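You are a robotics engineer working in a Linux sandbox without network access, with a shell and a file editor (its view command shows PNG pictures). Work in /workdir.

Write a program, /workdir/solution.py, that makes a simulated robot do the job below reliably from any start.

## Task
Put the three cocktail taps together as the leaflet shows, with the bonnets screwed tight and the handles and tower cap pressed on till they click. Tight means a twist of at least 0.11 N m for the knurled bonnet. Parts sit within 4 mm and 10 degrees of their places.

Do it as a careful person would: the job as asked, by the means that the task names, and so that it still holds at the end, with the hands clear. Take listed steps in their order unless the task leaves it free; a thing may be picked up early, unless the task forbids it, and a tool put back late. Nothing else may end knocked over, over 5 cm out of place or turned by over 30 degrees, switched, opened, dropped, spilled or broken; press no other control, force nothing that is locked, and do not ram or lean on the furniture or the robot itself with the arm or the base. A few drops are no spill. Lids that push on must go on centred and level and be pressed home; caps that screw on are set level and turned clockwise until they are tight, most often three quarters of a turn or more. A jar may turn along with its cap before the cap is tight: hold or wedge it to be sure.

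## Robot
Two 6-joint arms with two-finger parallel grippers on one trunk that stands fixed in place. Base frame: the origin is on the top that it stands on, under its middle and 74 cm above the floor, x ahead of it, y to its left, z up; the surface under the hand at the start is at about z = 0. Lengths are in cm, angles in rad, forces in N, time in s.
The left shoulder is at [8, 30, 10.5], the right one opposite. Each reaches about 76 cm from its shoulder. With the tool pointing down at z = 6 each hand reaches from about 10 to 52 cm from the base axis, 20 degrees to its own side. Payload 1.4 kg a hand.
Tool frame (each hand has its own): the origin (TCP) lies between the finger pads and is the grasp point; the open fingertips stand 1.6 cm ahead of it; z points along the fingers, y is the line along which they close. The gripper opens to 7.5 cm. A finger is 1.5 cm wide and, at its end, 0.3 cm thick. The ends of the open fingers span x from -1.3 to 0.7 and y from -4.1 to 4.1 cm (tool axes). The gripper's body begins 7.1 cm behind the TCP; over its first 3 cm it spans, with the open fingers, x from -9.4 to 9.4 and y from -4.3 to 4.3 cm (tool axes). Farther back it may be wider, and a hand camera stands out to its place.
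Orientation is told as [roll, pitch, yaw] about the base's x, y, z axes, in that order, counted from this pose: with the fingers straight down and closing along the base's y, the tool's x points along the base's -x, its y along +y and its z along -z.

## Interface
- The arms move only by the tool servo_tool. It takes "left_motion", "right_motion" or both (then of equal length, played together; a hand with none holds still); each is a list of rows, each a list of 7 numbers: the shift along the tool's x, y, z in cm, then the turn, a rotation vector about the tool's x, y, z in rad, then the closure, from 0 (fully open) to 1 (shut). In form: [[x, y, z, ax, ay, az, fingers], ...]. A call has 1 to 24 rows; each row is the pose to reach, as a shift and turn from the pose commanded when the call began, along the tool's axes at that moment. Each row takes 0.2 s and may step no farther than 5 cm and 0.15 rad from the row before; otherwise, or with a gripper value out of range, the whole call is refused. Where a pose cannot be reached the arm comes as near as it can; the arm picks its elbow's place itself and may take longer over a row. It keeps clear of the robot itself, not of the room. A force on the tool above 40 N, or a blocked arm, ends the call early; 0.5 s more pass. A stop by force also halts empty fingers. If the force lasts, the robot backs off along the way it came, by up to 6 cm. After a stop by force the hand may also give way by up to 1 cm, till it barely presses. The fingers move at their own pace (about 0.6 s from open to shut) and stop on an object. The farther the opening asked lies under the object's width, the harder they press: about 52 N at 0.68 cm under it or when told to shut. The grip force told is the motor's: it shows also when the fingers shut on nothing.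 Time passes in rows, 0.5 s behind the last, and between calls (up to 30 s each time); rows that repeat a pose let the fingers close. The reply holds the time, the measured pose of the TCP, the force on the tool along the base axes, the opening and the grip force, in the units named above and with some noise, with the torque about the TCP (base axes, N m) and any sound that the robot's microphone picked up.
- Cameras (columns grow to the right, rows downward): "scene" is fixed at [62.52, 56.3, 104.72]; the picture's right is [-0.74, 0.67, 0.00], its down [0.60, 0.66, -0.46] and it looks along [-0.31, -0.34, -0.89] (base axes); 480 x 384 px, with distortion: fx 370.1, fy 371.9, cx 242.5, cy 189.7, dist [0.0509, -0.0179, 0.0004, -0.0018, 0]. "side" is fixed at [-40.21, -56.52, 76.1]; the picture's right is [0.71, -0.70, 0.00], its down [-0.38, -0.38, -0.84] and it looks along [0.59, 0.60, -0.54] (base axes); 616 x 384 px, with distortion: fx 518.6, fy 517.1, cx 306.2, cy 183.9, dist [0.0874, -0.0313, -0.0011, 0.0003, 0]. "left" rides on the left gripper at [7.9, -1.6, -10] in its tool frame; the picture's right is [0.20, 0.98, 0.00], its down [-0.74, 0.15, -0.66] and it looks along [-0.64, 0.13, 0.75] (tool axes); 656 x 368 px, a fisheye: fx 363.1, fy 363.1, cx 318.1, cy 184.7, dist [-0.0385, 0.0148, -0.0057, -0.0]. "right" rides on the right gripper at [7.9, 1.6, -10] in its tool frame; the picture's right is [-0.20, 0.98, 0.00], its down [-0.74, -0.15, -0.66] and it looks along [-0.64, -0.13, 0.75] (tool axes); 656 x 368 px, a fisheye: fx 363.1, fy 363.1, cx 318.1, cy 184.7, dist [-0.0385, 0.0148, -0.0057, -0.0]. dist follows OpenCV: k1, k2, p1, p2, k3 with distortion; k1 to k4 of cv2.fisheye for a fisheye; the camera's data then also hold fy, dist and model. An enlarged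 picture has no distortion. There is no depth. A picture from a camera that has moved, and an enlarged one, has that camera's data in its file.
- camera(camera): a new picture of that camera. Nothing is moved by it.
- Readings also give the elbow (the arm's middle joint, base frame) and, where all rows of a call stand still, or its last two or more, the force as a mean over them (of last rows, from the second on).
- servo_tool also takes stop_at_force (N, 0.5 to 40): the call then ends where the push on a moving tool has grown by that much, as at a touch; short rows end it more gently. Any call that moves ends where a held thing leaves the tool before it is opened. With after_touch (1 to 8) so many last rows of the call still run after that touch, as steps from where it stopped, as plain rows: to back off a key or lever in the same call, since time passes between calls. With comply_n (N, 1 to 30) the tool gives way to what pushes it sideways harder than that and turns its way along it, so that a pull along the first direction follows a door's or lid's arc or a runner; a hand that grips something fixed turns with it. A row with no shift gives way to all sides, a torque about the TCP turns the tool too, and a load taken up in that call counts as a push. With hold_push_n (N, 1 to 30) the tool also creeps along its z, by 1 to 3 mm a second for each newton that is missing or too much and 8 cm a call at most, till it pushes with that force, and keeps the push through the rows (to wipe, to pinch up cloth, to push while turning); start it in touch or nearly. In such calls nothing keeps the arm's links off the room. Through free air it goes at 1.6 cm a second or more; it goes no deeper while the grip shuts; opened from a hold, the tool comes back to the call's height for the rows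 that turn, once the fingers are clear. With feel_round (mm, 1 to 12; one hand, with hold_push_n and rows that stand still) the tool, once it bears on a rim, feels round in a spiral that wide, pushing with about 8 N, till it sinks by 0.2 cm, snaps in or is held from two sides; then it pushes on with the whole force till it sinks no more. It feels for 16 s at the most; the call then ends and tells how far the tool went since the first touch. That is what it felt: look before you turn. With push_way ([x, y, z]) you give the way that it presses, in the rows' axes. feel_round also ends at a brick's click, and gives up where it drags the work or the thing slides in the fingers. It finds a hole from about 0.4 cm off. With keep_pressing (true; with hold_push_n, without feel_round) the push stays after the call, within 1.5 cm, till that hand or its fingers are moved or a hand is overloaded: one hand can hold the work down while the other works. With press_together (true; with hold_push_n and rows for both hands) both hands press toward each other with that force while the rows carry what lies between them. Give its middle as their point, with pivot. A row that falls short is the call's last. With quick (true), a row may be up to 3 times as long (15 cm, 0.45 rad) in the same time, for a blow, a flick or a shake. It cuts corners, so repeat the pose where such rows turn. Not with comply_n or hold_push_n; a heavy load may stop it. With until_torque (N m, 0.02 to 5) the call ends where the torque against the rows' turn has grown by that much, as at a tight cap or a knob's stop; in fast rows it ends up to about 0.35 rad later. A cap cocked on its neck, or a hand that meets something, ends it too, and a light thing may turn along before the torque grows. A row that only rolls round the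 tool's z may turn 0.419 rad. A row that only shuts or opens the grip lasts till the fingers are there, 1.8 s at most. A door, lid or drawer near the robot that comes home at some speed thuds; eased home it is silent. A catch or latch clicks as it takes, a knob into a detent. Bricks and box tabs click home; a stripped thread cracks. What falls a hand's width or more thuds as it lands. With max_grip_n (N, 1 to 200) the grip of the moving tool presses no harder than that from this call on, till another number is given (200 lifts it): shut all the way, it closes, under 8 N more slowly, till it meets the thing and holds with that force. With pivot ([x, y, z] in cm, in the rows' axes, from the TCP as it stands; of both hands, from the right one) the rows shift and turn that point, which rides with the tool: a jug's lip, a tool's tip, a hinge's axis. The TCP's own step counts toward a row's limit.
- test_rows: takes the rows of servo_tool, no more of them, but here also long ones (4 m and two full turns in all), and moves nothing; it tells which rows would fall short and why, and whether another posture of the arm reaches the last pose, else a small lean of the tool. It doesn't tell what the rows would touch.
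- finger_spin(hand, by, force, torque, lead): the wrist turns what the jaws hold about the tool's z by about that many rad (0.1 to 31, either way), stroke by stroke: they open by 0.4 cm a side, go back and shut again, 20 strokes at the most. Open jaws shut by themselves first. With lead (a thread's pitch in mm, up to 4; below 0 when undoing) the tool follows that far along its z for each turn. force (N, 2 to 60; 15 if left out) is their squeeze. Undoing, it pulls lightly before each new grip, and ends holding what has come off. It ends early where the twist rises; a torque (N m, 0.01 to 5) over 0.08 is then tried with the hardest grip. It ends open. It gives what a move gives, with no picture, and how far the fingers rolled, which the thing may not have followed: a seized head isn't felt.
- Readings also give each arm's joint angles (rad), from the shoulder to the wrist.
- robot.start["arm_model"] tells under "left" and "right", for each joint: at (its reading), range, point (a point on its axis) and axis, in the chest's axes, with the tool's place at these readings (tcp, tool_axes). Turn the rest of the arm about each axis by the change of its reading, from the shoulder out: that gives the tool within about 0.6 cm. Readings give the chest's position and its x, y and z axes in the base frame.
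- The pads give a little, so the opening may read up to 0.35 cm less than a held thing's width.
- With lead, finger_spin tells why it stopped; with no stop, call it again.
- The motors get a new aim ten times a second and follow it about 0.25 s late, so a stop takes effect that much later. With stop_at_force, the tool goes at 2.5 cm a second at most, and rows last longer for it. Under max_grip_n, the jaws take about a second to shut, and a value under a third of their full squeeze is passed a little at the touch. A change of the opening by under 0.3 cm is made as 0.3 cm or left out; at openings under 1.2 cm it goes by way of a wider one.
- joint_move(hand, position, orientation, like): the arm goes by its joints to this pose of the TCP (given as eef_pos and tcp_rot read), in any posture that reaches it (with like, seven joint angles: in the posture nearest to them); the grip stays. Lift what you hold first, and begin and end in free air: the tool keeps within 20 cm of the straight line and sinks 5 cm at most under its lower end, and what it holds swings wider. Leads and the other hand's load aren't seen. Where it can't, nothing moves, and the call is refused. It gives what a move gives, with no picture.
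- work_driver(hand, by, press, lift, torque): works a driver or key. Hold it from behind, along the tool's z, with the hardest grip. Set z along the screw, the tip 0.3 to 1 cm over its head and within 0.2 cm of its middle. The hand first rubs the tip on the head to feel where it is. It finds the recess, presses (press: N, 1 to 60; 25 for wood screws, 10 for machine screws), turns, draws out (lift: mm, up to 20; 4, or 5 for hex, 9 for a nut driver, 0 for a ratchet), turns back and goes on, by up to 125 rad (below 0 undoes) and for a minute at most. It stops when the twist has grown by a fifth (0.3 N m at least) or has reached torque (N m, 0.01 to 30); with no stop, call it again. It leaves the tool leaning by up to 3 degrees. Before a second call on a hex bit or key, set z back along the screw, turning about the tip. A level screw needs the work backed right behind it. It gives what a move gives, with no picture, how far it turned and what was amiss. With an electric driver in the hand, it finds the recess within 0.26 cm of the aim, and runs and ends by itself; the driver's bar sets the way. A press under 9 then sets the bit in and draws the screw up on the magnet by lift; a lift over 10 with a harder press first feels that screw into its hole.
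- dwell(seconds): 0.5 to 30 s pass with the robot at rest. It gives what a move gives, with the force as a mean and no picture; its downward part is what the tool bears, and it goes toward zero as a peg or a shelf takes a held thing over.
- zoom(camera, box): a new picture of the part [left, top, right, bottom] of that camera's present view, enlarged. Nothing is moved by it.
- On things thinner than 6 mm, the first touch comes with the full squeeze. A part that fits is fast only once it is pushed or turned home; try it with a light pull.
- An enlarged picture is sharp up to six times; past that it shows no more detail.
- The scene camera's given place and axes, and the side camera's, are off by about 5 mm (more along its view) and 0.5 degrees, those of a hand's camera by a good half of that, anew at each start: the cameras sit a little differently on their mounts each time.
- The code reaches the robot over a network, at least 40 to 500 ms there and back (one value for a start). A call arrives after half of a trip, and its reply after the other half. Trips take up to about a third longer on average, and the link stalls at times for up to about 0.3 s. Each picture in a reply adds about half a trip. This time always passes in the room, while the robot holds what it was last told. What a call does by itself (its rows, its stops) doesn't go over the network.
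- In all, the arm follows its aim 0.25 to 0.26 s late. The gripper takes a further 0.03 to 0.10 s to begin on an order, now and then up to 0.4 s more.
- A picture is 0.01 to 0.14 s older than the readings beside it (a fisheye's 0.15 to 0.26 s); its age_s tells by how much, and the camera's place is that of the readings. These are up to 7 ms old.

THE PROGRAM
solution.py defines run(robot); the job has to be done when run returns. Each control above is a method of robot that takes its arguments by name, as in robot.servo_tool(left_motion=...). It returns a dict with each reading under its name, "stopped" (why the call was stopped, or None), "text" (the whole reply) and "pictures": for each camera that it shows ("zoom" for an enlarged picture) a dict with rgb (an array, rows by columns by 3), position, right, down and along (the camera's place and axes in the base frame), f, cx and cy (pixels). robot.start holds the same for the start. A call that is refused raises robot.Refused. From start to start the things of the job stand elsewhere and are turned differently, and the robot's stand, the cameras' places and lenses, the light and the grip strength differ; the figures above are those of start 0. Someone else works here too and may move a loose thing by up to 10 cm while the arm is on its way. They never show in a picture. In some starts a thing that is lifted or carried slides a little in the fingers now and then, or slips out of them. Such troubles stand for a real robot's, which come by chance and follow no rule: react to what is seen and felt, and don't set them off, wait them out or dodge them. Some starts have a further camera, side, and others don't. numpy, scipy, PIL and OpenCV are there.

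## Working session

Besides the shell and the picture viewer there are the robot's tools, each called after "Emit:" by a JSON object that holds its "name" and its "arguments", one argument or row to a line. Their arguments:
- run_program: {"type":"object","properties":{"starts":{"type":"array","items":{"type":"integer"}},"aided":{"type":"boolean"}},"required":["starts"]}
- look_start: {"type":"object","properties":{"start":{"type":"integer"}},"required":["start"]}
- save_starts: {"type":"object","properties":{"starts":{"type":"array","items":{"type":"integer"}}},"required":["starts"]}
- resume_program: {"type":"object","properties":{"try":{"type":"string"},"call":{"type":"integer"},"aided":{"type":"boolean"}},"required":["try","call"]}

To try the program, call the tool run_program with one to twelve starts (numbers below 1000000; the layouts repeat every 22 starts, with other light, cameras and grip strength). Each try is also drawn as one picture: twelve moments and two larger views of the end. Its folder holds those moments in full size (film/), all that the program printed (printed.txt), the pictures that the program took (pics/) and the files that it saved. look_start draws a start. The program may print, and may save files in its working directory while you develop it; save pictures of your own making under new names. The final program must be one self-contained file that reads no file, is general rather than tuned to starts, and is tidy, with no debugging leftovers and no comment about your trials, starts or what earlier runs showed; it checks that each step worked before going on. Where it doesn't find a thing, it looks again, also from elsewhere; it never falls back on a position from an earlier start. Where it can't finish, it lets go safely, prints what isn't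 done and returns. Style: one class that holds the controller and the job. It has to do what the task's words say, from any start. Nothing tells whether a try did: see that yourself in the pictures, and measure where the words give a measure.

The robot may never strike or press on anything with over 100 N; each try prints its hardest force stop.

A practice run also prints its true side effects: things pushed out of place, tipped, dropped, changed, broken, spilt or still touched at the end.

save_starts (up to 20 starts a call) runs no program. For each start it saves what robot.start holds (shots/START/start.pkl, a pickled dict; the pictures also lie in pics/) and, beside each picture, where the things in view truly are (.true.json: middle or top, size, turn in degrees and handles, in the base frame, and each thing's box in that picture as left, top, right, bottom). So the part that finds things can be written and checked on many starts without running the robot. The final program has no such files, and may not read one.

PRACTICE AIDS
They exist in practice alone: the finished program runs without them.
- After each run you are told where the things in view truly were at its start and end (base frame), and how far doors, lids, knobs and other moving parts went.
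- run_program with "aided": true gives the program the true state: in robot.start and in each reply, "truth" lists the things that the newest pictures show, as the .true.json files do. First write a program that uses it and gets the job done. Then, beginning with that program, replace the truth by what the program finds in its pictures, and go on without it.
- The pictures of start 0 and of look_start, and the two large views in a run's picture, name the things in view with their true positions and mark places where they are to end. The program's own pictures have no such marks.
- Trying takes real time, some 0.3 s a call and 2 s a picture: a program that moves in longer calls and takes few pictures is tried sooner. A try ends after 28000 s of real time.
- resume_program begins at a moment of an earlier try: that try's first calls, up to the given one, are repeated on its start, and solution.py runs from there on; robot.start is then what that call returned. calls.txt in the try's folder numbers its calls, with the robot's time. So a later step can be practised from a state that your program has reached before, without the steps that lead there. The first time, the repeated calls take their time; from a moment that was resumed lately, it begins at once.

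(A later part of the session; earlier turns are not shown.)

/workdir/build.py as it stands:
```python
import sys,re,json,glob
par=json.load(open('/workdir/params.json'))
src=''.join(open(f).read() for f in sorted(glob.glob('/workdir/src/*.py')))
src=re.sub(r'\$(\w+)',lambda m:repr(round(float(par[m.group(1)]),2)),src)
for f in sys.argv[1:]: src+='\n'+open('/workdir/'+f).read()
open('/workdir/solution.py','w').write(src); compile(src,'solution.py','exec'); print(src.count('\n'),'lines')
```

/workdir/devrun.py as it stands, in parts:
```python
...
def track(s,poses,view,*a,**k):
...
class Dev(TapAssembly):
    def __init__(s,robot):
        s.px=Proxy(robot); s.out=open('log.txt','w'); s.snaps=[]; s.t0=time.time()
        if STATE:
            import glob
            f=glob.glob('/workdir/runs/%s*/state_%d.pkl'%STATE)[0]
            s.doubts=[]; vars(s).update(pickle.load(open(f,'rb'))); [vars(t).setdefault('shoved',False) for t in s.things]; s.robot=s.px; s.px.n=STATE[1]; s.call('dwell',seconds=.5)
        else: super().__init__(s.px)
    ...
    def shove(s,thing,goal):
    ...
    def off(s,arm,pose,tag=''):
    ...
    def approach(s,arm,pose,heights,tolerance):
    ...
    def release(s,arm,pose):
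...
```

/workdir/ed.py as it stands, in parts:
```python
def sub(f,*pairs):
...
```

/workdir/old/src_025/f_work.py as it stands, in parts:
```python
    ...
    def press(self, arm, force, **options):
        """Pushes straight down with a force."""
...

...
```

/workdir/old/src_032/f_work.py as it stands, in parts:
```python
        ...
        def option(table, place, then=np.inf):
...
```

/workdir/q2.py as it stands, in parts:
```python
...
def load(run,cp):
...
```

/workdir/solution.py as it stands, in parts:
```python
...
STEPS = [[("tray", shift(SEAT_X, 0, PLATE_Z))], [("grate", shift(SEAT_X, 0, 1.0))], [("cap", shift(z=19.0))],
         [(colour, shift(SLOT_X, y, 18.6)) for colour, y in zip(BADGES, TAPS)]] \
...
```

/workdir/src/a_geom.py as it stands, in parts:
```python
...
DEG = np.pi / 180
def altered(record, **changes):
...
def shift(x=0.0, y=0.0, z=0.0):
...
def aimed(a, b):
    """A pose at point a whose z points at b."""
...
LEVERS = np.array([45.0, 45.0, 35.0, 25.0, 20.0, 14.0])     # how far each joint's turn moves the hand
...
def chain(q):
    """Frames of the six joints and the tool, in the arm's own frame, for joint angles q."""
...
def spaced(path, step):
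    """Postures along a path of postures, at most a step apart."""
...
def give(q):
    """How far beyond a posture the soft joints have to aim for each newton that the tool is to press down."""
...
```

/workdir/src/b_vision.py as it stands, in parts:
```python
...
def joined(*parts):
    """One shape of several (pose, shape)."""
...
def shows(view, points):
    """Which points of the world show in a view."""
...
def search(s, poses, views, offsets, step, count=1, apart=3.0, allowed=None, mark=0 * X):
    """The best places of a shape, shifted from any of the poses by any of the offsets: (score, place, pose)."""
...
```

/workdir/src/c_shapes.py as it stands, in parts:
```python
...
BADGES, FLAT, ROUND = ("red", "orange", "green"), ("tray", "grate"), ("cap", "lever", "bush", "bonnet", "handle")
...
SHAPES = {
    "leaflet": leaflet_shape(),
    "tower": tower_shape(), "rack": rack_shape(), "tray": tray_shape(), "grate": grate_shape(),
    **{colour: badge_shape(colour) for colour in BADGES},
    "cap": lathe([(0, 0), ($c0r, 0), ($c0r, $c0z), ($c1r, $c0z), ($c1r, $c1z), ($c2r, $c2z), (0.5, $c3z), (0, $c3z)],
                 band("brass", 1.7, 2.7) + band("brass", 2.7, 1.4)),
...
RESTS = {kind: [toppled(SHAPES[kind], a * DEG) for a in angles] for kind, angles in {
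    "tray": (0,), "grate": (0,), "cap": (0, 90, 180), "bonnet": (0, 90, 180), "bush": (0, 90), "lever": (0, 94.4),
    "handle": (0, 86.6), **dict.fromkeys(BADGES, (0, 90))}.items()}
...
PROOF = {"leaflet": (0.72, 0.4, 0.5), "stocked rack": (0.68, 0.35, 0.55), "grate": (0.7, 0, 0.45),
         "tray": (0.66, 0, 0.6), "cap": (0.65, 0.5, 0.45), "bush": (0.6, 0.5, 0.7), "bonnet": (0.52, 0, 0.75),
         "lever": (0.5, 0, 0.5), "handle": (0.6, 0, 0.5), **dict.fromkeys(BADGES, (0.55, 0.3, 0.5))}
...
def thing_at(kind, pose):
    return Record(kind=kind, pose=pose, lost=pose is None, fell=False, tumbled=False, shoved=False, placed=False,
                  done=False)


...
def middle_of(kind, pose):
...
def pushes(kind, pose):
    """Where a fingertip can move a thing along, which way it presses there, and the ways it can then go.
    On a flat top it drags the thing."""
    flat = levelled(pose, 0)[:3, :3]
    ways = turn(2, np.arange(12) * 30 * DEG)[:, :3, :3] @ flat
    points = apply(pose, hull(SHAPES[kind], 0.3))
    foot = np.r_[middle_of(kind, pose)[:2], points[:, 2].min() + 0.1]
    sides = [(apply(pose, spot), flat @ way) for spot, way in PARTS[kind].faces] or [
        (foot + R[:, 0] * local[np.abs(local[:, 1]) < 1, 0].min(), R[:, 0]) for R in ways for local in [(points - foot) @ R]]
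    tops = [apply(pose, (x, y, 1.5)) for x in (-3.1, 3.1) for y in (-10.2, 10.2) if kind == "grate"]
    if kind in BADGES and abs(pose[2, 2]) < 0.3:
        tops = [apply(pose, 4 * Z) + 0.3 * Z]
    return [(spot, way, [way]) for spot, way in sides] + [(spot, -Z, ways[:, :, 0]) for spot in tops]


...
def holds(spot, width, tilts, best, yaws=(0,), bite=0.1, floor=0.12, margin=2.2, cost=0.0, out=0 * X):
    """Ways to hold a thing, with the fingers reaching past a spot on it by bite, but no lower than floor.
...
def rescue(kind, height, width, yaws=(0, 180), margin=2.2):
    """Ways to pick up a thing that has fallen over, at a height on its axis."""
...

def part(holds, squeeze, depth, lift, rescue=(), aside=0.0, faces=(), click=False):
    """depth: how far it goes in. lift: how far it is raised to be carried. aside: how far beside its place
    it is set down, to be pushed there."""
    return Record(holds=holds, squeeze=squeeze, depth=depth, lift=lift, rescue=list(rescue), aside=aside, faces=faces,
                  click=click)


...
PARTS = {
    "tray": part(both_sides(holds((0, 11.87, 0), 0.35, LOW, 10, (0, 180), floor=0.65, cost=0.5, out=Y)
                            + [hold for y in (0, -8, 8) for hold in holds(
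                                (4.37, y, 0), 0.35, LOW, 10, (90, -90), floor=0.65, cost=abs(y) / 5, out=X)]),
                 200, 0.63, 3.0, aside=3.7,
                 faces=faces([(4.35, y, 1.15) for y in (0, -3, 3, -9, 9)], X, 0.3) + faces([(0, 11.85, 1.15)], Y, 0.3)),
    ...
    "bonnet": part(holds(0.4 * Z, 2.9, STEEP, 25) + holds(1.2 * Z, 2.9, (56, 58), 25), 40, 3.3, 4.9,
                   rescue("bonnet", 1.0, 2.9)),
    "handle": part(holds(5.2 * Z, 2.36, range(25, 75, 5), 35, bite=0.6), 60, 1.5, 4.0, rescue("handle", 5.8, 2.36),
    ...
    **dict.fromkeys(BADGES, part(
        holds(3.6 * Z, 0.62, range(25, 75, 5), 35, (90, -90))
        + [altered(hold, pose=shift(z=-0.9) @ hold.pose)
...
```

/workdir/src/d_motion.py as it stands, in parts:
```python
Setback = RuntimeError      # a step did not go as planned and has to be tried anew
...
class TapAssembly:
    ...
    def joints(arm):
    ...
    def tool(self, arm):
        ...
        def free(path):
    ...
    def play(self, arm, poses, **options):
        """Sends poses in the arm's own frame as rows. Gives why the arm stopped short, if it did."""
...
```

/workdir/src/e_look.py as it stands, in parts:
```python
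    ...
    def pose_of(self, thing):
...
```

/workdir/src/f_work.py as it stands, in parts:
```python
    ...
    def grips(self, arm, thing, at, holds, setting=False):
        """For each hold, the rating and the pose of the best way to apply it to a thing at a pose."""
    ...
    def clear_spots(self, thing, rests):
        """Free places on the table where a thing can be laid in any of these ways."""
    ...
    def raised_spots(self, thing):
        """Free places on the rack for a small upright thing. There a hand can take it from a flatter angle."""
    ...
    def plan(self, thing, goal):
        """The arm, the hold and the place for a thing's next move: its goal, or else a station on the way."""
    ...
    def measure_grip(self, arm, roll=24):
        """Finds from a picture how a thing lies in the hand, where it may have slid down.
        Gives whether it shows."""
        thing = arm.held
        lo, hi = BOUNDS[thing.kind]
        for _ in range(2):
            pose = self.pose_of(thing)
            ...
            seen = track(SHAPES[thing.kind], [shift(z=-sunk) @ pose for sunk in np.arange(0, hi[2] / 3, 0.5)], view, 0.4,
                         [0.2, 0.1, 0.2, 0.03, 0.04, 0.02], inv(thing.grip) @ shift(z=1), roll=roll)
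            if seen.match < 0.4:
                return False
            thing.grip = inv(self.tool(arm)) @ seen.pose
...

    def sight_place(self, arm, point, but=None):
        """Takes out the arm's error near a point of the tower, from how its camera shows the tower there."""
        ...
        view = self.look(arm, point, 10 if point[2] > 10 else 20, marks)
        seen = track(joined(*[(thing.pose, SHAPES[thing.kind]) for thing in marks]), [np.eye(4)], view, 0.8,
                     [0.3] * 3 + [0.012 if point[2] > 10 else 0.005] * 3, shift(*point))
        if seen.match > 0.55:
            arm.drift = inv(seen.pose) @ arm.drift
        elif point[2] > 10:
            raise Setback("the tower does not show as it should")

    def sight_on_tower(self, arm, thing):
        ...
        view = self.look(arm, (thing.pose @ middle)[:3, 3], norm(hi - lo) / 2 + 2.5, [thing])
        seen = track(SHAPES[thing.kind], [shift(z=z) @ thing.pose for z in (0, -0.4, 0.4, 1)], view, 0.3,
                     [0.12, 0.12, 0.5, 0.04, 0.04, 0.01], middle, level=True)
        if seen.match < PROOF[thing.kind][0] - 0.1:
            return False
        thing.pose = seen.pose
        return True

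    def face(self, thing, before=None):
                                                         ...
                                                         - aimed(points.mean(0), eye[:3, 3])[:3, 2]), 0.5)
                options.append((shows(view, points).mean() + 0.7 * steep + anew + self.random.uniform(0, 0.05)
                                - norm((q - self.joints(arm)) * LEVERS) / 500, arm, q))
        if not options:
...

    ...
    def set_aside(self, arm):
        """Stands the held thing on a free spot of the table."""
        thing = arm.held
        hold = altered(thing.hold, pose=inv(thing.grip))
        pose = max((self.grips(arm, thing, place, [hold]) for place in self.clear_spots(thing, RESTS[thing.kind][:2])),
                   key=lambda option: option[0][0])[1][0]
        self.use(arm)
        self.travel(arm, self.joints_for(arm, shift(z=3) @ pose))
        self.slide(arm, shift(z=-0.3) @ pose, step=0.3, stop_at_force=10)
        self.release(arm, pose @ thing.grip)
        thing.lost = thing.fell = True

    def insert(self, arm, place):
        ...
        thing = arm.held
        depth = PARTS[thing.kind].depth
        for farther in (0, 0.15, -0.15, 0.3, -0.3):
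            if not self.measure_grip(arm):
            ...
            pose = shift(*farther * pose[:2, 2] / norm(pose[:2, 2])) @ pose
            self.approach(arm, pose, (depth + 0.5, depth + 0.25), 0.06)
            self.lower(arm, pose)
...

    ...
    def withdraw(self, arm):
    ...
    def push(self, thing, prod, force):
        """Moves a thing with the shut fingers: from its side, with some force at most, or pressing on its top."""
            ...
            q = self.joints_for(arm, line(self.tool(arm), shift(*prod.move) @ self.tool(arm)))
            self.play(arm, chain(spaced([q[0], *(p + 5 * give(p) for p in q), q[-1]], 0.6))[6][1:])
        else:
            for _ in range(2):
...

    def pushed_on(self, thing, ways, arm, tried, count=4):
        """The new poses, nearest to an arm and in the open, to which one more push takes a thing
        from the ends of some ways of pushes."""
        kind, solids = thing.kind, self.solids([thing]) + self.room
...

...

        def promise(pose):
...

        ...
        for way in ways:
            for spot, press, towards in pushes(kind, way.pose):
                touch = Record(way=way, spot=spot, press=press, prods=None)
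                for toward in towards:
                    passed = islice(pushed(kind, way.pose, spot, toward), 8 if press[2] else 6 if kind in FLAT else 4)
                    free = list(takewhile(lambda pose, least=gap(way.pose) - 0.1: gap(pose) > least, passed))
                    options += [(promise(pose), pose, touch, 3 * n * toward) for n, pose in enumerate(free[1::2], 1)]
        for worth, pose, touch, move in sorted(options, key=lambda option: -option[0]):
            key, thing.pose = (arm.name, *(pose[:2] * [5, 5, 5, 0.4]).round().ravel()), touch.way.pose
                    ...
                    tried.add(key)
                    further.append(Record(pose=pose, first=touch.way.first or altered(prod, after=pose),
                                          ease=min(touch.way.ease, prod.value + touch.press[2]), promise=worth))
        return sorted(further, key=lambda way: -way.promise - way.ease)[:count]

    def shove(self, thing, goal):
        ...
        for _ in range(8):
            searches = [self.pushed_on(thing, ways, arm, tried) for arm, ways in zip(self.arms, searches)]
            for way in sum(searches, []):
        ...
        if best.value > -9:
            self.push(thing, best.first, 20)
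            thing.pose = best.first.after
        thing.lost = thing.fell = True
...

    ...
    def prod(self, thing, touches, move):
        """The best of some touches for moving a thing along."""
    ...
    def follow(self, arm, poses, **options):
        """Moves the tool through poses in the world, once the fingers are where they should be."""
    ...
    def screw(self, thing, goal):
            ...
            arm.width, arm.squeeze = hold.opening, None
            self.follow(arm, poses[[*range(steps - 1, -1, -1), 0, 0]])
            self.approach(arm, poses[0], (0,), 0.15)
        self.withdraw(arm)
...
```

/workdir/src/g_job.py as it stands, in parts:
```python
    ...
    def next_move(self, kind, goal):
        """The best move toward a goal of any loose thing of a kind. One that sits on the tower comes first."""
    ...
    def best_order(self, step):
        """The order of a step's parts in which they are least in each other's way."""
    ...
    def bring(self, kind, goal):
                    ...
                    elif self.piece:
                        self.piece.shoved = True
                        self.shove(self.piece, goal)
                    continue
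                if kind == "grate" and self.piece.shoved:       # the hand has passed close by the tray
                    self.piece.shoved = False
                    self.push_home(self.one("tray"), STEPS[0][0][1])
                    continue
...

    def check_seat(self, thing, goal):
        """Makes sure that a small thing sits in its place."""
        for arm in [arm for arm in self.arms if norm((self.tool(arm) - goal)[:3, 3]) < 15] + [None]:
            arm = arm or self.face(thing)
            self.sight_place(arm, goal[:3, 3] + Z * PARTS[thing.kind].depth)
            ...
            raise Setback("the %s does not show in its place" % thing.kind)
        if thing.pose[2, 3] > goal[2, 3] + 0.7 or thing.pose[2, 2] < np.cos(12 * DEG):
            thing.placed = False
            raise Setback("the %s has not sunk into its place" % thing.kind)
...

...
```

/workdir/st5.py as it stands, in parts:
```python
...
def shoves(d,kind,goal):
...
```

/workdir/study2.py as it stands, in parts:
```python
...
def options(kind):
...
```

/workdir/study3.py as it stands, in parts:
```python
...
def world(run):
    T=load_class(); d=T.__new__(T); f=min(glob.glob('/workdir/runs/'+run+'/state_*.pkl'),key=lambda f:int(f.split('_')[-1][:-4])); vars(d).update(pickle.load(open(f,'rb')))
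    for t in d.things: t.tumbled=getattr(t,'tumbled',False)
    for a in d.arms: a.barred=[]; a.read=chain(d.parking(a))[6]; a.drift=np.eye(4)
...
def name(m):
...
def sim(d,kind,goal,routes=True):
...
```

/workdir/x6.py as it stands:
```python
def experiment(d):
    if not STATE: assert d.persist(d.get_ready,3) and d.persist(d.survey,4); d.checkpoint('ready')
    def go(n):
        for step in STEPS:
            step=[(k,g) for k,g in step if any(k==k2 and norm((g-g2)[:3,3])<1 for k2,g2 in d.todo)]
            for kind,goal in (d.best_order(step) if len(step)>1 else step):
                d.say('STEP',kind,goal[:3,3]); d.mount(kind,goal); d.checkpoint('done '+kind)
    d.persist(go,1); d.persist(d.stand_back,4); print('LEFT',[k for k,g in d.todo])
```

```bash
cd /workdir && rm -rf old/src_044 && cp -r src old/src_044 && cat > e1.py <<'E'
from ed import sub, swap
sub('src/c_shapes.py',
('''def part(holds, squeeze, depth, lift, rescue=(), aside=0.0, faces=(), click=False):
    """depth: how far it goes in. lift: how far it is raised to be carried. aside: how far beside its place
    it is set down, to be pushed there."""
    return Record(holds=holds, squeeze=squeeze, depth=depth, lift=lift, rescue=list(rescue), aside=aside, faces=faces,
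                  click=click)
''','''def part(holds, squeeze, depth, lift, rescue=(), aside=0.0, faces=(), click=False, snug=None):
    """depth: how far it goes in, the last of that snugly. lift: how far it is raised to be carried.
    aside: how far beside its place it is set down, to be pushed there."""
    return Record(holds=holds, squeeze=squeeze, depth=depth, snug=snug or depth, lift=lift, rescue=list(rescue),
                  aside=aside, faces=faces, click=click)
'''),
('''                   rescue("bonnet", 1.0, 2.9)),''','''                   rescue("bonnet", 1.0, 2.9), snug=1.5),'''),
('''holds(3.6 * Z, 0.62, range(25, 75, 5), 35, (90, -90))''','''holds(3.6 * Z, 0.62, range(25, 75, 5), 35, (90, -90), cost=2.5)'''),
('''for x in (-3.1, 3.1) for y in (-10.2, 10.2) if''','''for x in (-2.8, 2.8) for y in (-10.1, 10.1) if'''),
('''tumbled=False, shoved=False, placed=False,
                  done=False)''','''tumbled=False, shoves=[], placed=False,
                  done=False)'''))
sub('src/f_work.py',
('''inv(thing.grip) @ shift(z=1), roll=roll)''','''inv(thing.grip) @ shift(z=1),
                         roll=roll * self.shows_face(thing, view.pose))'''),
('''    def sight_place(self, arm, point, but=None):''','''    def shows_face(self, thing, eye):
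        """Whether a camera has a thing before it in its full width, not a badge's edge."""
        pose = self.pose_of(thing)
        return thing.kind not in BADGES or abs(aimed(middle_of(thing.kind, pose), eye[:3, 3])[:3, 2] @ pose[:3, 0]) > 0.3

    def sight_place(self, arm, point, but=None):'''),
('''        seen = track(joined(*[(thing.pose, SHAPES[thing.kind]) for thing in marks]), [np.eye(4)], view, 0.8,
                     [0.3] * 3 + [0.012 if point[2] > 10 else 0.005] * 3, shift(*point))
        if seen.match > 0.55:
            arm.drift = inv(seen.pose) @ arm.drift
        elif point[2] > 10:
            raise Setback''','''        for reach in (0.8, 2) if point[2] > 10 else (0.8,):
            seen = track(joined(*[(thing.pose, SHAPES[thing.kind]) for thing in marks]), [np.eye(4)], view, reach,
                         [0.4 * reach] * 3 + [0.012 if point[2] > 10 else 0.005] * 3, shift(*point))
            if seen.match > 0.55:
                arm.drift = inv(seen.pose) @ arm.drift
                return
        if point[2] > 10:
            raise Setback'''),
('''        seen = track(SHAPES[thing.kind], [shift(z=z) @ thing.pose for z in (0, -0.4, 0.4, 1)], view, 0.3,
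                     [0.12, 0.12, 0.5, 0.04, 0.04, 0.01], middle, level=True)
        if seen.match < PROOF[thing.kind][0] - 0.1:
            return False
        thing.pose = seen.pose
        return True
''','''        for reach in (0.3, 1.5) if thing.kind in BADGES else (0.3,):
            seen = track(SHAPES[thing.kind], [shift(z=z) @ thing.pose for z in (0, -0.4, 0.4, 1)], view, reach,
                         [0.4 * reach, 0.4 * reach, 0.5, 0.04, 0.04, 0.01], middle, level=True)
            if seen.match > PROOF[thing.kind][0] - 0.1:
                thing.pose = seen.pose
                return True
        return False
'''),
('''                options.append((shows(view, points).mean() + 0.7 * steep + anew + self.random.uniform(0, 0.05)
                                - norm((q - self.joints(arm)) * LEVERS) / 500, arm, q))''',
'''                options.append((shows(view, points).mean() + 0.7 * steep + anew + self.shows_face(thing, eye)
                                + self.random.uniform(0, 0.05) - norm((q - self.joints(arm)) * LEVERS) / 500, arm, q))'''),
('''        """Stands the held thing on a free spot of the table."""
        thing = arm.held
        hold = altered(thing.hold, pose=inv(thing.grip))
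        pose = max((self.grips(arm, thing, place, [hold]) for place in self.clear_spots(thing, RESTS[thing.kind][:2])),
                   key=lambda option: option[0][0])[1][0]
''','''        """Sets the held thing down on a free spot, upright if that can be."""
        thing = arm.held
        hold = altered(thing.hold, pose=inv(thing.grip))
        places = self.clear_spots(thing, RESTS[thing.kind][:2]) + self.raised_spots(thing)
        pose = max((self.grips(arm, thing, place, [hold]) for place in places),
                   key=lambda option: min(option[0][0], 2) + (option[1][0] @ thing.grip)[2, 2])[1][0]
'''),
('''        self.release(arm, pose @ thing.grip)
        thing.lost = thing.fell = True
''','''        self.release(arm, pose @ thing.grip)
        thing.lost = True
'''),
('''        depth = PARTS[thing.kind].depth
        for farther''','''        depth, snug = PARTS[thing.kind].depth, PARTS[thing.kind].snug
        for farther'''),
('''self.approach(arm, pose, (depth + 0.5, depth + 0.25), 0.06)''','''self.approach(arm, pose, sorted({depth + 0.5, snug + 0.5, snug + 0.25})[::-1], 0.06)'''),
('''            self.play(arm, chain(spaced([q[0], *(p + 5 * give(p) for p in q), q[-1]], 0.6))[6][1:])
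''','''            pressed = [p + 5 * give(p) for p in q]
            self.play(arm, chain(np.vstack([spaced([q[0], pressed[0]], 0.6)[1:], [pressed[0]] * 4,
                                            spaced([*pressed, q[-1]], 0.6)]))[6])
'''),
('''            for spot, press, towards in pushes(kind, way.pose):
                touch = Record(way=way, spot=spot, press=press, prods=None)
''','''            for number, (spot, press, towards) in enumerate(pushes(kind, way.pose)):
                idle = sum(shove.number == number and norm((shove.pose - start)[:3, 3]) < 1.5 for shove in thing.shoves)
                touch = Record(way=way, spot=spot, press=press, number=number, idle=idle, prods=None)
'''),
('''                    options += [(promise(pose), pose, touch, 3 * n * toward) for n, pose in enumerate(free[1::2], 1)]
''','''                    options += [(promise(pose) - 6 * max(idle - 1, 0), pose, touch, 3 * n * toward)
                                for n, pose in enumerate(free[1::2], 1)]
'''),
('''    def pushed_on(self, thing, ways, arm, tried, count=4):
        """The new poses, nearest to an arm and in the open, to which one more push takes a thing
        from the ends of some ways of pushes."""''','''    def pushed_on(self, thing, start, ways, arm, tried, count=4):
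        """The new poses, nearest to an arm and in the open, to which one more push takes a thing from the ends
        of some ways of pushes. Spots at which it has not left its start so far count less."""'''),
('''                    further.append(Record(pose=pose, first=touch.way.first or altered(prod, after=pose),
                                          ease=min(touch.way.ease, prod.value + touch.press[2]), promise=worth))''',
'''                    further.append(Record(
                        pose=pose, promise=worth, ease=min(touch.way.ease, prod.value + touch.press[2] - touch.idle),
                        first=touch.way.first or altered(prod, number=touch.number, pose=start, after=pose)))'''),
('''self.pushed_on(thing, ways, arm, tried) for''','''self.pushed_on(thing, start, ways, arm, tried) for'''),
('''            self.push(thing, best.first, 20)
''','''            thing.shoves.append(best.first)
            self.push(thing, best.first, 20)
'''),
('''            self.follow(arm, poses[[*range(steps - 1, -1, -1), 0, 0]])
''','''            if self.follow(arm, shift(z=0.6) @ poses[[steps, *range(steps, -1, -1), 0]], stop_at_force=25):
                self.withdraw(arm)
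                raise Setback("the %s hand met something as it turned back" % arm.name)
'''))
sub('src/g_job.py',
('''                        self.piece.shoved = True
''',''),
('''                if kind == "grate" and self.piece.shoved:       # the hand has passed close by the tray
                    self.piece.shoved = False
''','''                if kind == "grate" and self.piece.shoves:       # the hand has passed close by the tray
                    self.piece.shoves = []
'''),
('''        for arm in [arm for arm in self.arms if norm((self.tool(arm) - goal)[:3, 3]) < 15] + [None]:
''','''        near = [arm for arm in self.arms if norm((self.tool(arm) - goal)[:3, 3]) < 15
                and self.shows_face(thing, self.tool(arm) @ arm.eye)]
        for arm in near + [None]:
'''),
('''        if thing.pose[2, 3] > goal[2, 3] + 0.7 or thing.pose[2, 2] < np.cos(12 * DEG):
''','''        off = middle_of(thing.kind, thing.pose) - middle_of(thing.kind, goal)
        if off[2] > 0.7 or norm(off[:2]) > 0.6 or thing.pose[2, 2] < np.cos(12 * DEG):
'''))
sub('devrun.py',("setdefault('shoved',False)","setdefault('shoves',[])"))
sub('study3.py',("for t in d.things: t.tumbled=getattr(t,'tumbled',False)","for t in d.things: t.tumbled=getattr(t,'tumbled',False); t.shoves=[]"))
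E
python3 e1.py && python3 build.py devrun.py x6.py && grep -n "def aimed" -A8 src/a_geom.py; grep -h "SEEN \(red\|orange\|green\|cap\|handle\|bush\|lever\|bonnet\) True" runs/03[5-9]*/log.txt runs/04*/log.txt | sed 's/\[ */[/g' | python3 -c "
import sys,re,numpy as np,collections
R=collections.defaultdict(list)
for l in sys.stdin:
    k=l.split()[3]; p=np.array(re.search(r'True \[([^\]]*)\]',l).group(1).split(),float); r=np.array(re.findall(r'\[([^\]]*)\]',l)[2].split(),float)
    gx={'cap':0,'red':-4.79,'orange':-4.79,'green':-4.79}.get(k,-10.03); gy=min((-7.8,0,7.8),key=lambda y:abs(y-p[1]))
    R['badge' if k in('red','orange','green') else k].append(np.hypot(p[0]-gx,p[1]-gy))
for k,v in R.items(): print(k,len(v),np.sort(v)[-6:].round(2))
"
```

```text
2355 lines
77:def aimed(a, b):
78-    """A pose at point a whose z points at b."""
79-    d = np.subtract(b, a)
80-    return shift(*a) @ turn(2, np.arctan2(d[1], d[0])) @ turn(1, np.arccos(d[2] / norm(d)))
81-
82-
83-def line(A, B, step=0.5, angle=0.04):
84-    """Poses on the straight way from A to B, both included."""
85-    v = untwist(inv(A) @ B)
cap 8 [0.08 0.08 0.08 0.08 0.09 0.13]
badge 30 [0.11 0.11 0.12 0.13 0.14 0.16]
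lever 25 [0.06 0.06 0.06 0.06 0.07 0.08]
bush 24 [0.19 0.19 0.21 0.26 0.26 0.27]
bonnet 45 [0.23 0.25 0.25 0.27 0.31 0.37]
handle 22 [0.09 0.1  0.1  0.12 0.16 0.18]
```

```bash
cd /workdir && export OMP_NUM_THREADS=1; (timeout 560 python3 st5.py 9 4 > /tmp/s9.txt 2>&1 &) ; timeout 560 python3 st5.py 16 4 > /tmp/s16.txt 2>&1; sleep 5; cut -c1-200 /tmp/s9.txt /tmp/s16.txt
```

```text
   push left side tip [69.6 14.9  1.6] r 65.3 z [ 0.66 -0.05 -0.75] way [-0.3  9.   0. ] v 1.9 q [-0.21  1.07  0.47  0.85 -0.09 -0.82] -> [75.9 17.2] -25 14
   push left side tip [67.  21.1  1.6] r 61.6 z [ 0.62 -0.17 -0.77] way [-5.4  2.6  0. ] v 2.0 q [-0.13  0.94  0.69  0.79  0.09  0.1 ] -> [70.5 19.8] -25 7
tra:l40x(0.1)
   push right drag tip [69.7 -8.2  2.7] r 67.4 z [ 0.5   0.66 -0.56] way [-2.9  0.7  0. ] v 0.6 q [ 0.23  1.07  0.54  0.64 -0.57 -0.84] -> [76.2 -3.4] 9 212
   push left side tip [70.1 11.   1.6] r 66.9 z [ 0.49 -0.56 -0.66] way [-3.9  8.1  0. ] v 1.4 q [-0.23  1.02  0.67  0.68  0.45  1.54] -> [73.7 16.8] -1 9
tra:l40x(0.2)
   push left drag tip [70.5  0.1  2.6] r 71.1 z [ 0.67 -0.54 -0.5 ] way [2.5 8.7 0. ] v 0.1 q [-0.32  1.22  0.38  0.49  0.31 -0.73] -> [77.7 -0.4] -46 88
   push left drag tip [73.1  9.   2.5] r 70.3 z [ 0.73 -0.49 -0.47] way [-8.4  8.6  0. ] v 1.2 q [-0.16  1.15  0.59  0.33  0.38 -0.96] -> [70.6  9. ] -37 87
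   push left drag tip [64.6 17.1  2.5] r 60.0 z [ 0.56 -0.32 -0.77] way [-8.9  1.1  0. ] v 3.4 q [-0.17  0.87  0.76  0.81  0.23  0.28] -> [64.2 12.8] -17 31
   push left drag tip [55.6 18.2  2.5] r 51.0 z [ 0.56 -0.32 -0.77] way [-11.5   3.5   0. ] v 3.4 q [-0.18  0.5   1.4   0.55  0.22  0.27] -> [53.4 17.6] -8 12
gra:l40(1.9)
cap:r45(2.7),p3.1
red:l55R>(-0.8),l90R(0.4)
ora:l55R>(1.4),l70R(2.6)
gre:l55R(3.1)
```

```bash
sleep 100; cut -c1-200 /tmp/s9.txt; pgrep -f st5.py
```

```text
   push left side tip [69.6 14.9  1.6] r 65.3 z [ 0.66 -0.05 -0.75] way [-0.3  9.   0. ] v 1.9 q [-0.21  1.07  0.47  0.85 -0.09 -0.82] -> [75.9 17.2] -25 14
   push left side tip [67.  21.1  1.6] r 61.6 z [ 0.62 -0.17 -0.77] way [-5.4  2.6  0. ] v 2.0 q [-0.13  0.94  0.69  0.79  0.09  0.1 ] -> [70.5 19.8] -25 7
tra:l40x(0.1)
   push right drag tip [69.7 -8.2  2.7] r 67.4 z [ 0.5   0.66 -0.56] way [-2.9  0.7  0. ] v 0.6 q [ 0.23  1.07  0.54  0.64 -0.57 -0.84] -> [76.2 -3.4] 9 212
13373
13375
```

```bash
cd /workdir && pkill -f st5.py; sed -i 's/for x in (-2.8, 2.8) for y in (-10.1, 10.1) if/for x in (-3.1, 3.1) for y in (-10.2, 10.2) if/' src/c_shapes.py && export OMP_NUM_THREADS=1; (timeout 570 python3 study3.py 035_start45 035_start46 035_start48 035_start50 035_start51 035_start52 > /tmp/s3.txt 2>&1 &) ; timeout 570 python3 st5.py 9 4 > /tmp/s9.txt 2>&1; cut -c1-420 /tmp/s9.txt /tmp/s3.txt
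```

```text
   push left side tip [69.6 14.9  1.6] r 65.3 z [ 0.66 -0.05 -0.75] way [-0.3  9.   0. ] v 1.9 q [-0.21  1.07  0.47  0.85 -0.09 -0.82] -> [75.9 17.2] -25 16
   push left side tip [67.  21.1  1.6] r 61.6 z [ 0.62 -0.17 -0.77] way [-5.4  2.6  0. ] v 2.0 q [-0.13  0.94  0.69  0.79  0.09  0.1 ] -> [70.5 19.8] -25 8
tra:l40x(0.1)
   push right side tip [68.9 -8.   2.7] r 66.7 z [ 0.54  0.71 -0.45] way [-0.9  2.9  0. ] v -0.3 q [ 0.16  1.1   0.6   0.45 -0.66  0.13] -> [78.2 -2. ] 6 198
   push left drag tip [68.1  0.1  2.6] r 68.9 z [ 0.63 -0.53 -0.57] way [2.4 5.5 0. ] v 0.3 q [-0.33  1.14  0.47  0.56  0.31 -0.65] -> [79.1 -0.3] -16 158
   push left drag tip [70.6  5.8  2.5] r 69.0 z [ 0.73 -0.49 -0.47] way [-2.8 11.7  0. ] v 1.0 q [-0.23  1.04  0.8   0.22  0.32 -1.  ] -> [73.2  8.3] -40 96
   push left drag tip [67.7 17.1  2.5] r 63.0 z [ 0.62 -0.17 -0.77] way [-8.9  1.5  0. ] v 3.3 q [-0.2   1.03  0.48  0.91  0.04  0.05] -> [67.1 12.4] -19 26
   push left drag tip [58.8 18.6  2.5] r 54.0 z [ 0.62 -0.17 -0.77] way [-11.8  -2.2   0. ] v 3.4 q [-0.2   0.59  1.26  0.57  0.04  0.05] -> [57.1 14.5] 6 10
gra:l40(1.9)
cap:r50(1.3),p3.1
red:l55R>(-0.8),l90R(0.4)
ora:l55R>(-0.1),l70R(2.6)
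gre:l55R(3.1)
035_start45 99 tra:l10x(2.3) gra:l40(1.8)[48s] cap:l30(3.6),p3.2 red:l55R(2.0) gre:r45R(3.5) ora:r60R(1.8) lev:l30(3.7) bus:l25(3.9) bon:l25(3.8),sl13 han:l40(3.6),p3.4 lev:r40(3.4) lev:r30(3.7) bus:r40(3.3) bus:l30(3.7) bon:l40(3.3),sr13 bon:NONE,sr10 han:r45(3.5),p3.4 han:r40(3.7),p3.4
035_start46 62 tra:l10x(2.5) gra:l40(1.9) cap:l40(3.2),p3.2 red:r45R(3.5) ora:r35R(3.8) gre:r35R(3.9) lev:r25(3.9) bus:r25(3.9) bon:r25(3.8),sl13 han:r35(3.9),p3.4 lev:r40(3.4) lev:r25(3.9) bus:r25(3.8) bus:r10>(1.6),r40(3.4) bon:r40(3.3),sr10 bon:r25(3.7),sr12 han:r35(3.9),p3.4 han:r40(3.7),p3.4
035_start48 66 tra:l10x(1.5) gra:l40(1.8)[19s] cap:l25(3.7),p3.3 red:r45R>(2.3),l35R(3.8) ora:r60R(1.8) gre:l35R(3.7) lev:l25(3.8) bus:l25(3.8) bon:l25(3.8),sl13 han:l45(3.5),p3.4 lev:r40(3.4) lev:r30(3.7) bus:r40(3.4) bus:r30(3.6) bon:r35(3.1),sr10 bon:r35(2.9),sr12 han:r45(3.5),p3.4 han:r40(3.7),p3.4
035_start50 84 tra:l10x(1.6) gra:l40(1.9)[20s] cap:l25(3.7),p3.3 red:r45R>(2.3),l35R(3.8) ora:r45R>(2.3),l35R(3.8) gre:l45R(3.5) lev:l25(3.8) bus:l25(3.9) bon:l25(3.8),sl12 han:r55(3.2),p3.4 lev:r40(3.4) lev:r30(3.7) bus:r40(3.3) bus:l25(3.8) bon:r40(3.2),sr10 bon:l40(3.3),sr12 han:r45(3.5),p3.4 han:r40(3.7),p3.4
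035_start51 115 tra:l20x(2.2)~78[25s] gra:l40(1.9)[30s] cap:l25(3.7),p3.2 red:r45R>(2.3),l40R(3.6) ora:r60R(1.8) gre:r45R(3.5) lev:l25(3.8) bus:l25(3.8) bon:l25(3.8),sl14 han:l35(3.8),p3.4 lev:r40(3.4) lev:r25(3.8) bus:r40(3.4) bus:r25(1.4) bon:r40(3.3),sr10 bon:l45(2.4),sr12 han:r45(3.5),p3.4 han:r40(3.7),p3.4
035_start52 63 tra:l10x(1.5) gra:l40(1.9)[19s] cap:l25(3.7),p3.3 red:r45R>(2.3),l35R(3.8) ora:r60R(1.8) gre:r45R(3.5) lev:l30(3.7) bus:l25(3.8) bon:l25(3.8),sl14 han:l35(3.8),p3.4 lev:r40(3.4) lev:r30(3.7) bus:r40(3.3) bus:l35(3.4) bon:r40(3.3),sr10 bon:r30(3.6),sr13 han:r45(3.5),p3.4 han:r40(3.7),p3.4
```

```bash
cd /workdir && cat > q3.py <<'E'
from st5 import *
d=world('035_start45'); B=inv(d.stand)
for t in d.things: print(t.kind, t.lost, None if t.pose is None else (B@t.pose)[:3,3].round(1))
for step in STEPS[:-1]:
    for kind,goal in (d.best_order(step) if len(step)>1 else step):
        if kind=='bonnet' and goal[1,3]<1:
            for t in d.things:
                if t.kind=='bonnet' and not t.done: print((B@t.pose)[:3,3].round(1), name(d.plan(t,goal)))
            if d.next_move(kind,goal).value<-9: shoves(d,kind,goal)
        print(sim(d,kind,goal,False),end=' ',flush=True)
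E
OMP_NUM_THREADS=1 timeout 500 python3 q3.py; python3 - <<'E'
import json,glob
for f in glob.glob('/workdir/shots/1/pics/*scene.true.json'):
    for t in json.load(open(f)) if isinstance(json.load(open(f)),list) else json.load(open(f)).get('things',[]):
        if 'bonnet' in t['name']: print(t['name'],t['centre'])
E
```

```text
tower False [39.7 10.3  0. ]
leaflet False [53.  46.3  0. ]
rack False [ 38.3 -17.8   0. ]
grate False [43.7 40.3  0. ]
tray False [25.5 42.2  0. ]
cap False [49.8 19.   0. ]
bush False [ 25.9 -16.2   0. ]
bonnet False [ 2.5 -3.8  0. ]
bush False [21.7 -7.8  0. ]
bush False [13.9  2.3  0. ]
bonnet False [ 15.7 -21.8   0. ]
bonnet False [16.3 -5.2  0. ]
green False [ 38.1 -10.8   1.4]
handle False [ 43.3 -10.6   1.4]
lever False [ 32.9 -10.9   0.5]
red False [ 38.3 -17.8   1.4]
handle False [ 43.5 -17.6   1.4]
lever False [ 33.1 -17.9   0.5]
orange False [ 38.5 -24.8   1.4]
handle False [ 43.7 -24.6   1.4]
lever False [ 33.4 -24.9   0.5]
tra:l10x(2.3) gra:l40(1.8) cap:l30(3.6),p3.2 red:l55R(2.0) gre:r45R(3.5) ora:r60R(1.8) lev:l30(3.7) bus:l25(3.9) bon:l25(3.8),sl13 han:l40(3.6),p3.4 lev:r40(3.4) lev:r30(3.7) bus:r40(3.3) bus:l30(3.7) [ 2.5 -3.8  0. ] l40(-100.0)
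[ 15.7 -21.8   0. ] l40(3.3)
bon:l40(3.3),sr13 [ 2.5 -3.8  0. ] l40(-100.0)
   no arm can carry the bonnet to its place 10
bon:NONE,sr10 knurled bonnet [16.0, -5.1, 1.1]
knurled bonnet [15.4, -21.6, 1.1]
```

```bash
cd /workdir && python3 build.py devrun.py x6.py
```

```text
2355 lines
```

Emit:
{"name": "run_program", "arguments": {
  "starts": [20,21,112,123],
  "aided": true
}}

```text
start 20: the program ran to its end; ended at 2453 s after 1076 calls; force stops 0; side effects: none; picture: runs/045_start20/film.png
truly, at the start (base frame, cm): drip tray middle [22.1, 40.8, 1.1], turned -90.0 degrees; drip grate middle [35.7, 45.1, 1.6], turned -91.0 degrees; negroni badge middle [44.6, -20.5, 4.7], turned -122.0 degrees; valve lever middle [43.9, -11.8, 2.8], turned -122.0 degrees; nylon bush middle [17.1, 0.4, 0.5], turned -104.0 degrees; spritz badge middle [40.9, -26.4, 4.7], turned -122.0 degrees; valve lever middle [40.2, -17.7, 2.8], turned -122.0 degrees; nylon bush middle [28.6, -19.7, 0.5], turned -58.0 degrees; mojito badge middle [48.3, -14.5, 4.7], turned -122.0 degrees; valve lever middle [36.5, -23.7, 2.8], turned -122.0 degrees; nylon bush middle [24.4, -30.5, 0.5], turned -80.0 degrees; tower cap middle [47.0, 30.5, 1.5], turned -90.0 degrees; knurled bonnet middle [24.1, -12.5, 1.1], turned -118.0 degrees; tap handle middle [52.7, -17.3, 5.5], turned -122.0 degrees; knurled bonnet middle [15.3, -21.1, 1.1], turned -116.0 degrees; tap handle middle [49.0, -23.2, 5.5], turned -122.0 degrees
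truly, at the end (base frame, cm): drip tray middle [27.2, 10.6, 1.7], turned 90.0 degrees; drip grate middle [27.2, 10.5, 2.6], turned -90.0 degrees; negroni badge middle [34.5, 18.3, 21.9], turned -92.0 degrees; valve lever middle [29.3, 10.5, 20.1], turned -88.0 degrees; nylon bush middle [29.3, 18.3, 19.9], turned -75.0 degrees; spritz badge middle [34.5, 10.5, 21.9], turned -91.0 degrees; valve lever middle [29.3, 18.3, 20.1], turned -131.0 degrees; nylon bush middle [29.3, 10.5, 19.9], turned -57.0 degrees; mojito badge middle [34.5, 2.7, 21.9], turned -89.0 degrees; valve lever middle [29.3, 2.7, 20.1], turned -57.0 degrees; nylon bush middle [29.3, 2.7, 19.9], turned 8.0 degrees; tower cap middle [39.3, 10.5, 20.5], turned -120.0 degrees; knurled bonnet middle [29.3, 18.3, 19.7], turned -70.0 degrees; tap handle middle [29.3, 2.7, 25.0], turned -80.0 degrees; knurled bonnet middle [29.3, 2.7, 19.7], turned -33.0 degrees; tap handle middle [29.3, 10.5, 25.0], turned -70.0 degrees
135 the tray does not show where it was put
145 the tray is not where it was
211 something is in the right hand's way
738 the bonnet does not show in the hand
740 the bonnet does not show in the hand
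LEFT []
calls 1076 real 2634

start 21: the program ran to its end; ended at 2105 s after 961 calls; force stops 0; side effects: none; picture: runs/045_start21/film.png
truly, at the start (base frame, cm): drip tray middle [21.9, 43.3, 1.1], turned -85.0 degrees; drip grate middle [39.0, 38.1, 1.6], turned -97.0 degrees; negroni badge middle [40.3, -22.8, 4.7], turned -64.0 degrees; valve lever middle [32.6, -18.7, 2.8], turned -64.0 degrees; nylon bush middle [15.7, 3.3, 0.5], turned -61.0 degrees; spritz badge middle [43.3, -29.1, 4.7], turned -64.0 degrees; valve lever middle [35.6, -25.0, 2.8], turned -64.0 degrees; nylon bush middle [24.8, -18.0, 0.5], turned -121.0 degrees; mojito badge middle [37.2, -16.5, 4.7], turned -64.0 degrees; valve lever middle [38.6, -31.3, 2.8], turned -64.0 degrees; nylon bush middle [18.2, -21.3, 0.5], turned -126.0 degrees; tower cap middle [49.1, 28.4, 1.5], turned -99.0 degrees; knurled bonnet middle [12.5, -3.0, 1.1], turned -128.0 degrees; tap handle middle [41.9, -14.2, 5.5], turned -64.0 degrees; knurled bonnet middle [14.1, -13.8, 1.1], turned -115.0 degrees; tap handle middle [45.0, -20.5, 5.5], turned -64.0 degrees
truly, at the end (base frame, cm): drip tray middle [27.2, 10.6, 1.7], turned 90.0 degrees; drip grate middle [27.2, 10.4, 2.6], turned -89.0 degrees; negroni badge middle [34.5, 18.3, 21.9], turned -92.0 degrees; valve lever middle [29.3, 18.3, 20.1], turned -40.0 degrees; nylon bush middle [29.3, 10.5, 19.9], turned -80.0 degrees; spritz badge middle [34.5, 10.5, 21.9], turned -89.0 degrees; valve lever middle [29.3, 2.7, 20.1], turned -9.0 degrees; mojito badge middle [34.5, 2.7, 21.9], turned -89.0 degrees; valve lever middle [29.3, 10.5, 20.1], turned -1.0 degrees; tower cap middle [39.3, 10.5, 20.5], turned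 -128.0 degrees; knurled bonnet middle [29.3, 10.5, 19.7], turned -177.0 degrees; tap handle middle [29.3, 18.3, 25.0], turned -73.0 degrees; knurled bonnet middle [29.3, 18.3, 19.7], turned -70.0 degrees; tap handle middle [29.3, 10.5, 25.0], turned -20.0 degrees; knurled bonnet middle [29.3, 2.7, 19.7], turned -13.0 degrees; tap handle middle [29.3, 2.7, 25.0], turned 25.0 degrees
133 the tray slipped out of the fingers
179 the tray does not show where it was put
917 a pose is out of the right arm's reach
917 a pose is out of the right arm's reach
LEFT []
calls 961 real 2358

start 112: the program ran to its end; ended at 1846 s after 883 calls; force stops 0; side effects: none; picture: runs/045_start112/film.png
truly, at the start (base frame, cm): drip tray middle [21.2, 13.6, 1.1], turned -124.0 degrees; drip grate middle [38.3, 21.1, 1.6], turned -93.0 degrees; negroni badge middle [44.9, -36.9, 4.7], turned -90.0 degrees; valve lever middle [39.7, -29.9, 2.8], turned -90.0 degrees; nylon bush middle [25.0, -28.4, 0.5], turned -82.0 degrees; spritz badge middle [44.8, -43.9, 4.7], turned -90.0 degrees; valve lever middle [39.7, -36.9, 2.8], turned -90.0 degrees; nylon bush middle [18.2, -28.8, 0.5], turned -85.0 degrees; mojito badge middle [44.9, -29.9, 4.7], turned -90.0 degrees; valve lever middle [39.6, -43.9, 2.8], turned -90.0 degrees; nylon bush middle [34.0, -49.8, 0.5], turned -83.0 degrees; tower cap middle [48.3, 13.6, 1.5], turned -68.0 degrees; knurled bonnet middle [29.6, -27.4, 1.1], turned -70.0 degrees; tap handle middle [50.1, -29.9, 5.5], turned -90.0 degrees; knurled bonnet middle [16.2, -41.3, 1.1], turned -92.0 degrees; tap handle middle [50.1, -36.9, 5.5], turned -90.0 degrees
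truly, at the end (base frame, cm): drip tray middle [27.4, -9.5, 1.7], turned -90.0 degrees; drip grate middle [27.3, -9.5, 2.6], turned -90.0 degrees; negroni badge middle [34.6, -1.7, 21.9], turned -89.0 degrees; valve lever middle [29.3, -17.3, 20.1], turned -78.0 degrees; nylon bush middle [29.3, -17.3, 19.9], turned -82.0 degrees; spritz badge middle [34.5, -9.5, 21.9], turned -89.0 degrees; valve lever middle [29.3, -9.5, 20.1], turned -31.0 degrees; nylon bush middle [29.3, -9.5, 19.9], turned 19.0 degrees; mojito badge middle [34.5, -17.3, 21.9], turned -89.0 degrees; valve lever middle [29.3, -1.7, 20.1], turned -20.0 degrees; nylon bush middle [29.3, -1.7, 19.9], turned 10.0 degrees; tower cap middle [39.3, -9.5, 20.5], turned -98.0 degrees; knurled bonnet middle [29.3, -9.5, 19.7], turned -57.0 degrees; tap handle middle [29.3, -1.7, 25.0], turned -40.0 degrees; knurled bonnet middle [29.3, -17.3, 19.7], turned 42.0 degrees; tap handle middle [29.3, -9.5, 25.0], turned -41.0 degrees
LEFT []
calls 883 real 2136

start 123: the program ran to its end; ended at 2186 s after 877 calls; force stops 0; side effects: none; picture: runs/045_start123/film.png
truly, at the start (base frame, cm): drip tray middle [23.0, 32.5, 1.1], turned -103.0 degrees; drip grate middle [36.9, 29.2, 1.6], turned -93.0 degrees; negroni badge middle [45.3, -27.9, 4.7], turned -67.0 degrees; valve lever middle [37.7, -23.6, 2.8], turned -67.0 degrees; nylon bush middle [15.2, -13.1, 0.5], turned -80.0 degrees; spritz badge middle [48.0, -34.4, 4.7], turned -67.0 degrees; valve lever middle [40.5, -30.0, 2.8], turned -67.0 degrees; nylon bush middle [22.8, -31.3, 0.5], turned -107.0 degrees; mojito badge middle [42.5, -21.5, 4.7], turned -67.0 degrees; valve lever middle [43.3, -36.4,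 2.8], turned -67.0 degrees; nylon bush middle [26.5, -37.2, 0.5], turned -66.0 degrees; tower cap middle [47.0, 20.5, 1.5], turned -90.0 degrees; knurled bonnet middle [10.5, -14.5, 1.1], turned -123.0 degrees; tap handle middle [47.3, -19.5, 5.5], turned -67.0 degrees; knurled bonnet middle [16.4, -30.7, 1.1], turned -56.0 degrees; tap handle middle [50.0, -25.9, 5.5], turned -67.0 degrees
truly, at the end (base frame, cm): drip tray middle [27.4, 0.4, 1.7], turned -90.0 degrees; drip grate middle [27.4, 0.4, 2.6], turned -90.0 degrees; negroni badge middle [34.6, 8.3, 21.9], turned -89.0 degrees; valve lever middle [29.3, -7.3, 20.1], turned -29.0 degrees; nylon bush middle [29.3, 8.3, 19.9], turned 105.0 degrees; spritz badge middle [34.6, 0.5, 21.9], turned -89.0 degrees; valve lever middle [29.3, 0.5, 20.1], turned -12.0 degrees; nylon bush middle [29.3, -7.3, 19.9], turned -94.0 degrees; mojito badge middle [34.5, -7.3, 21.9], turned -89.0 degrees; valve lever middle [29.3, 8.3, 20.1], turned -9.0 degrees; nylon bush middle [29.3, 0.5, 19.9], turned 37.0 degrees; tower cap middle [39.3, 0.5, 20.5], turned -120.0 degrees; knurled bonnet middle [29.3, 8.3, 19.7], turned 48.0 degrees; tap handle middle [29.3, 8.3, 25.0], turned -20.0 degrees; knurled bonnet middle [29.3, -7.3, 19.7], turned 124.0 degrees; tap handle middle [29.3, -7.3, 25.0], turned -20.0 degrees
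LEFT []
calls 877 real 2320
```

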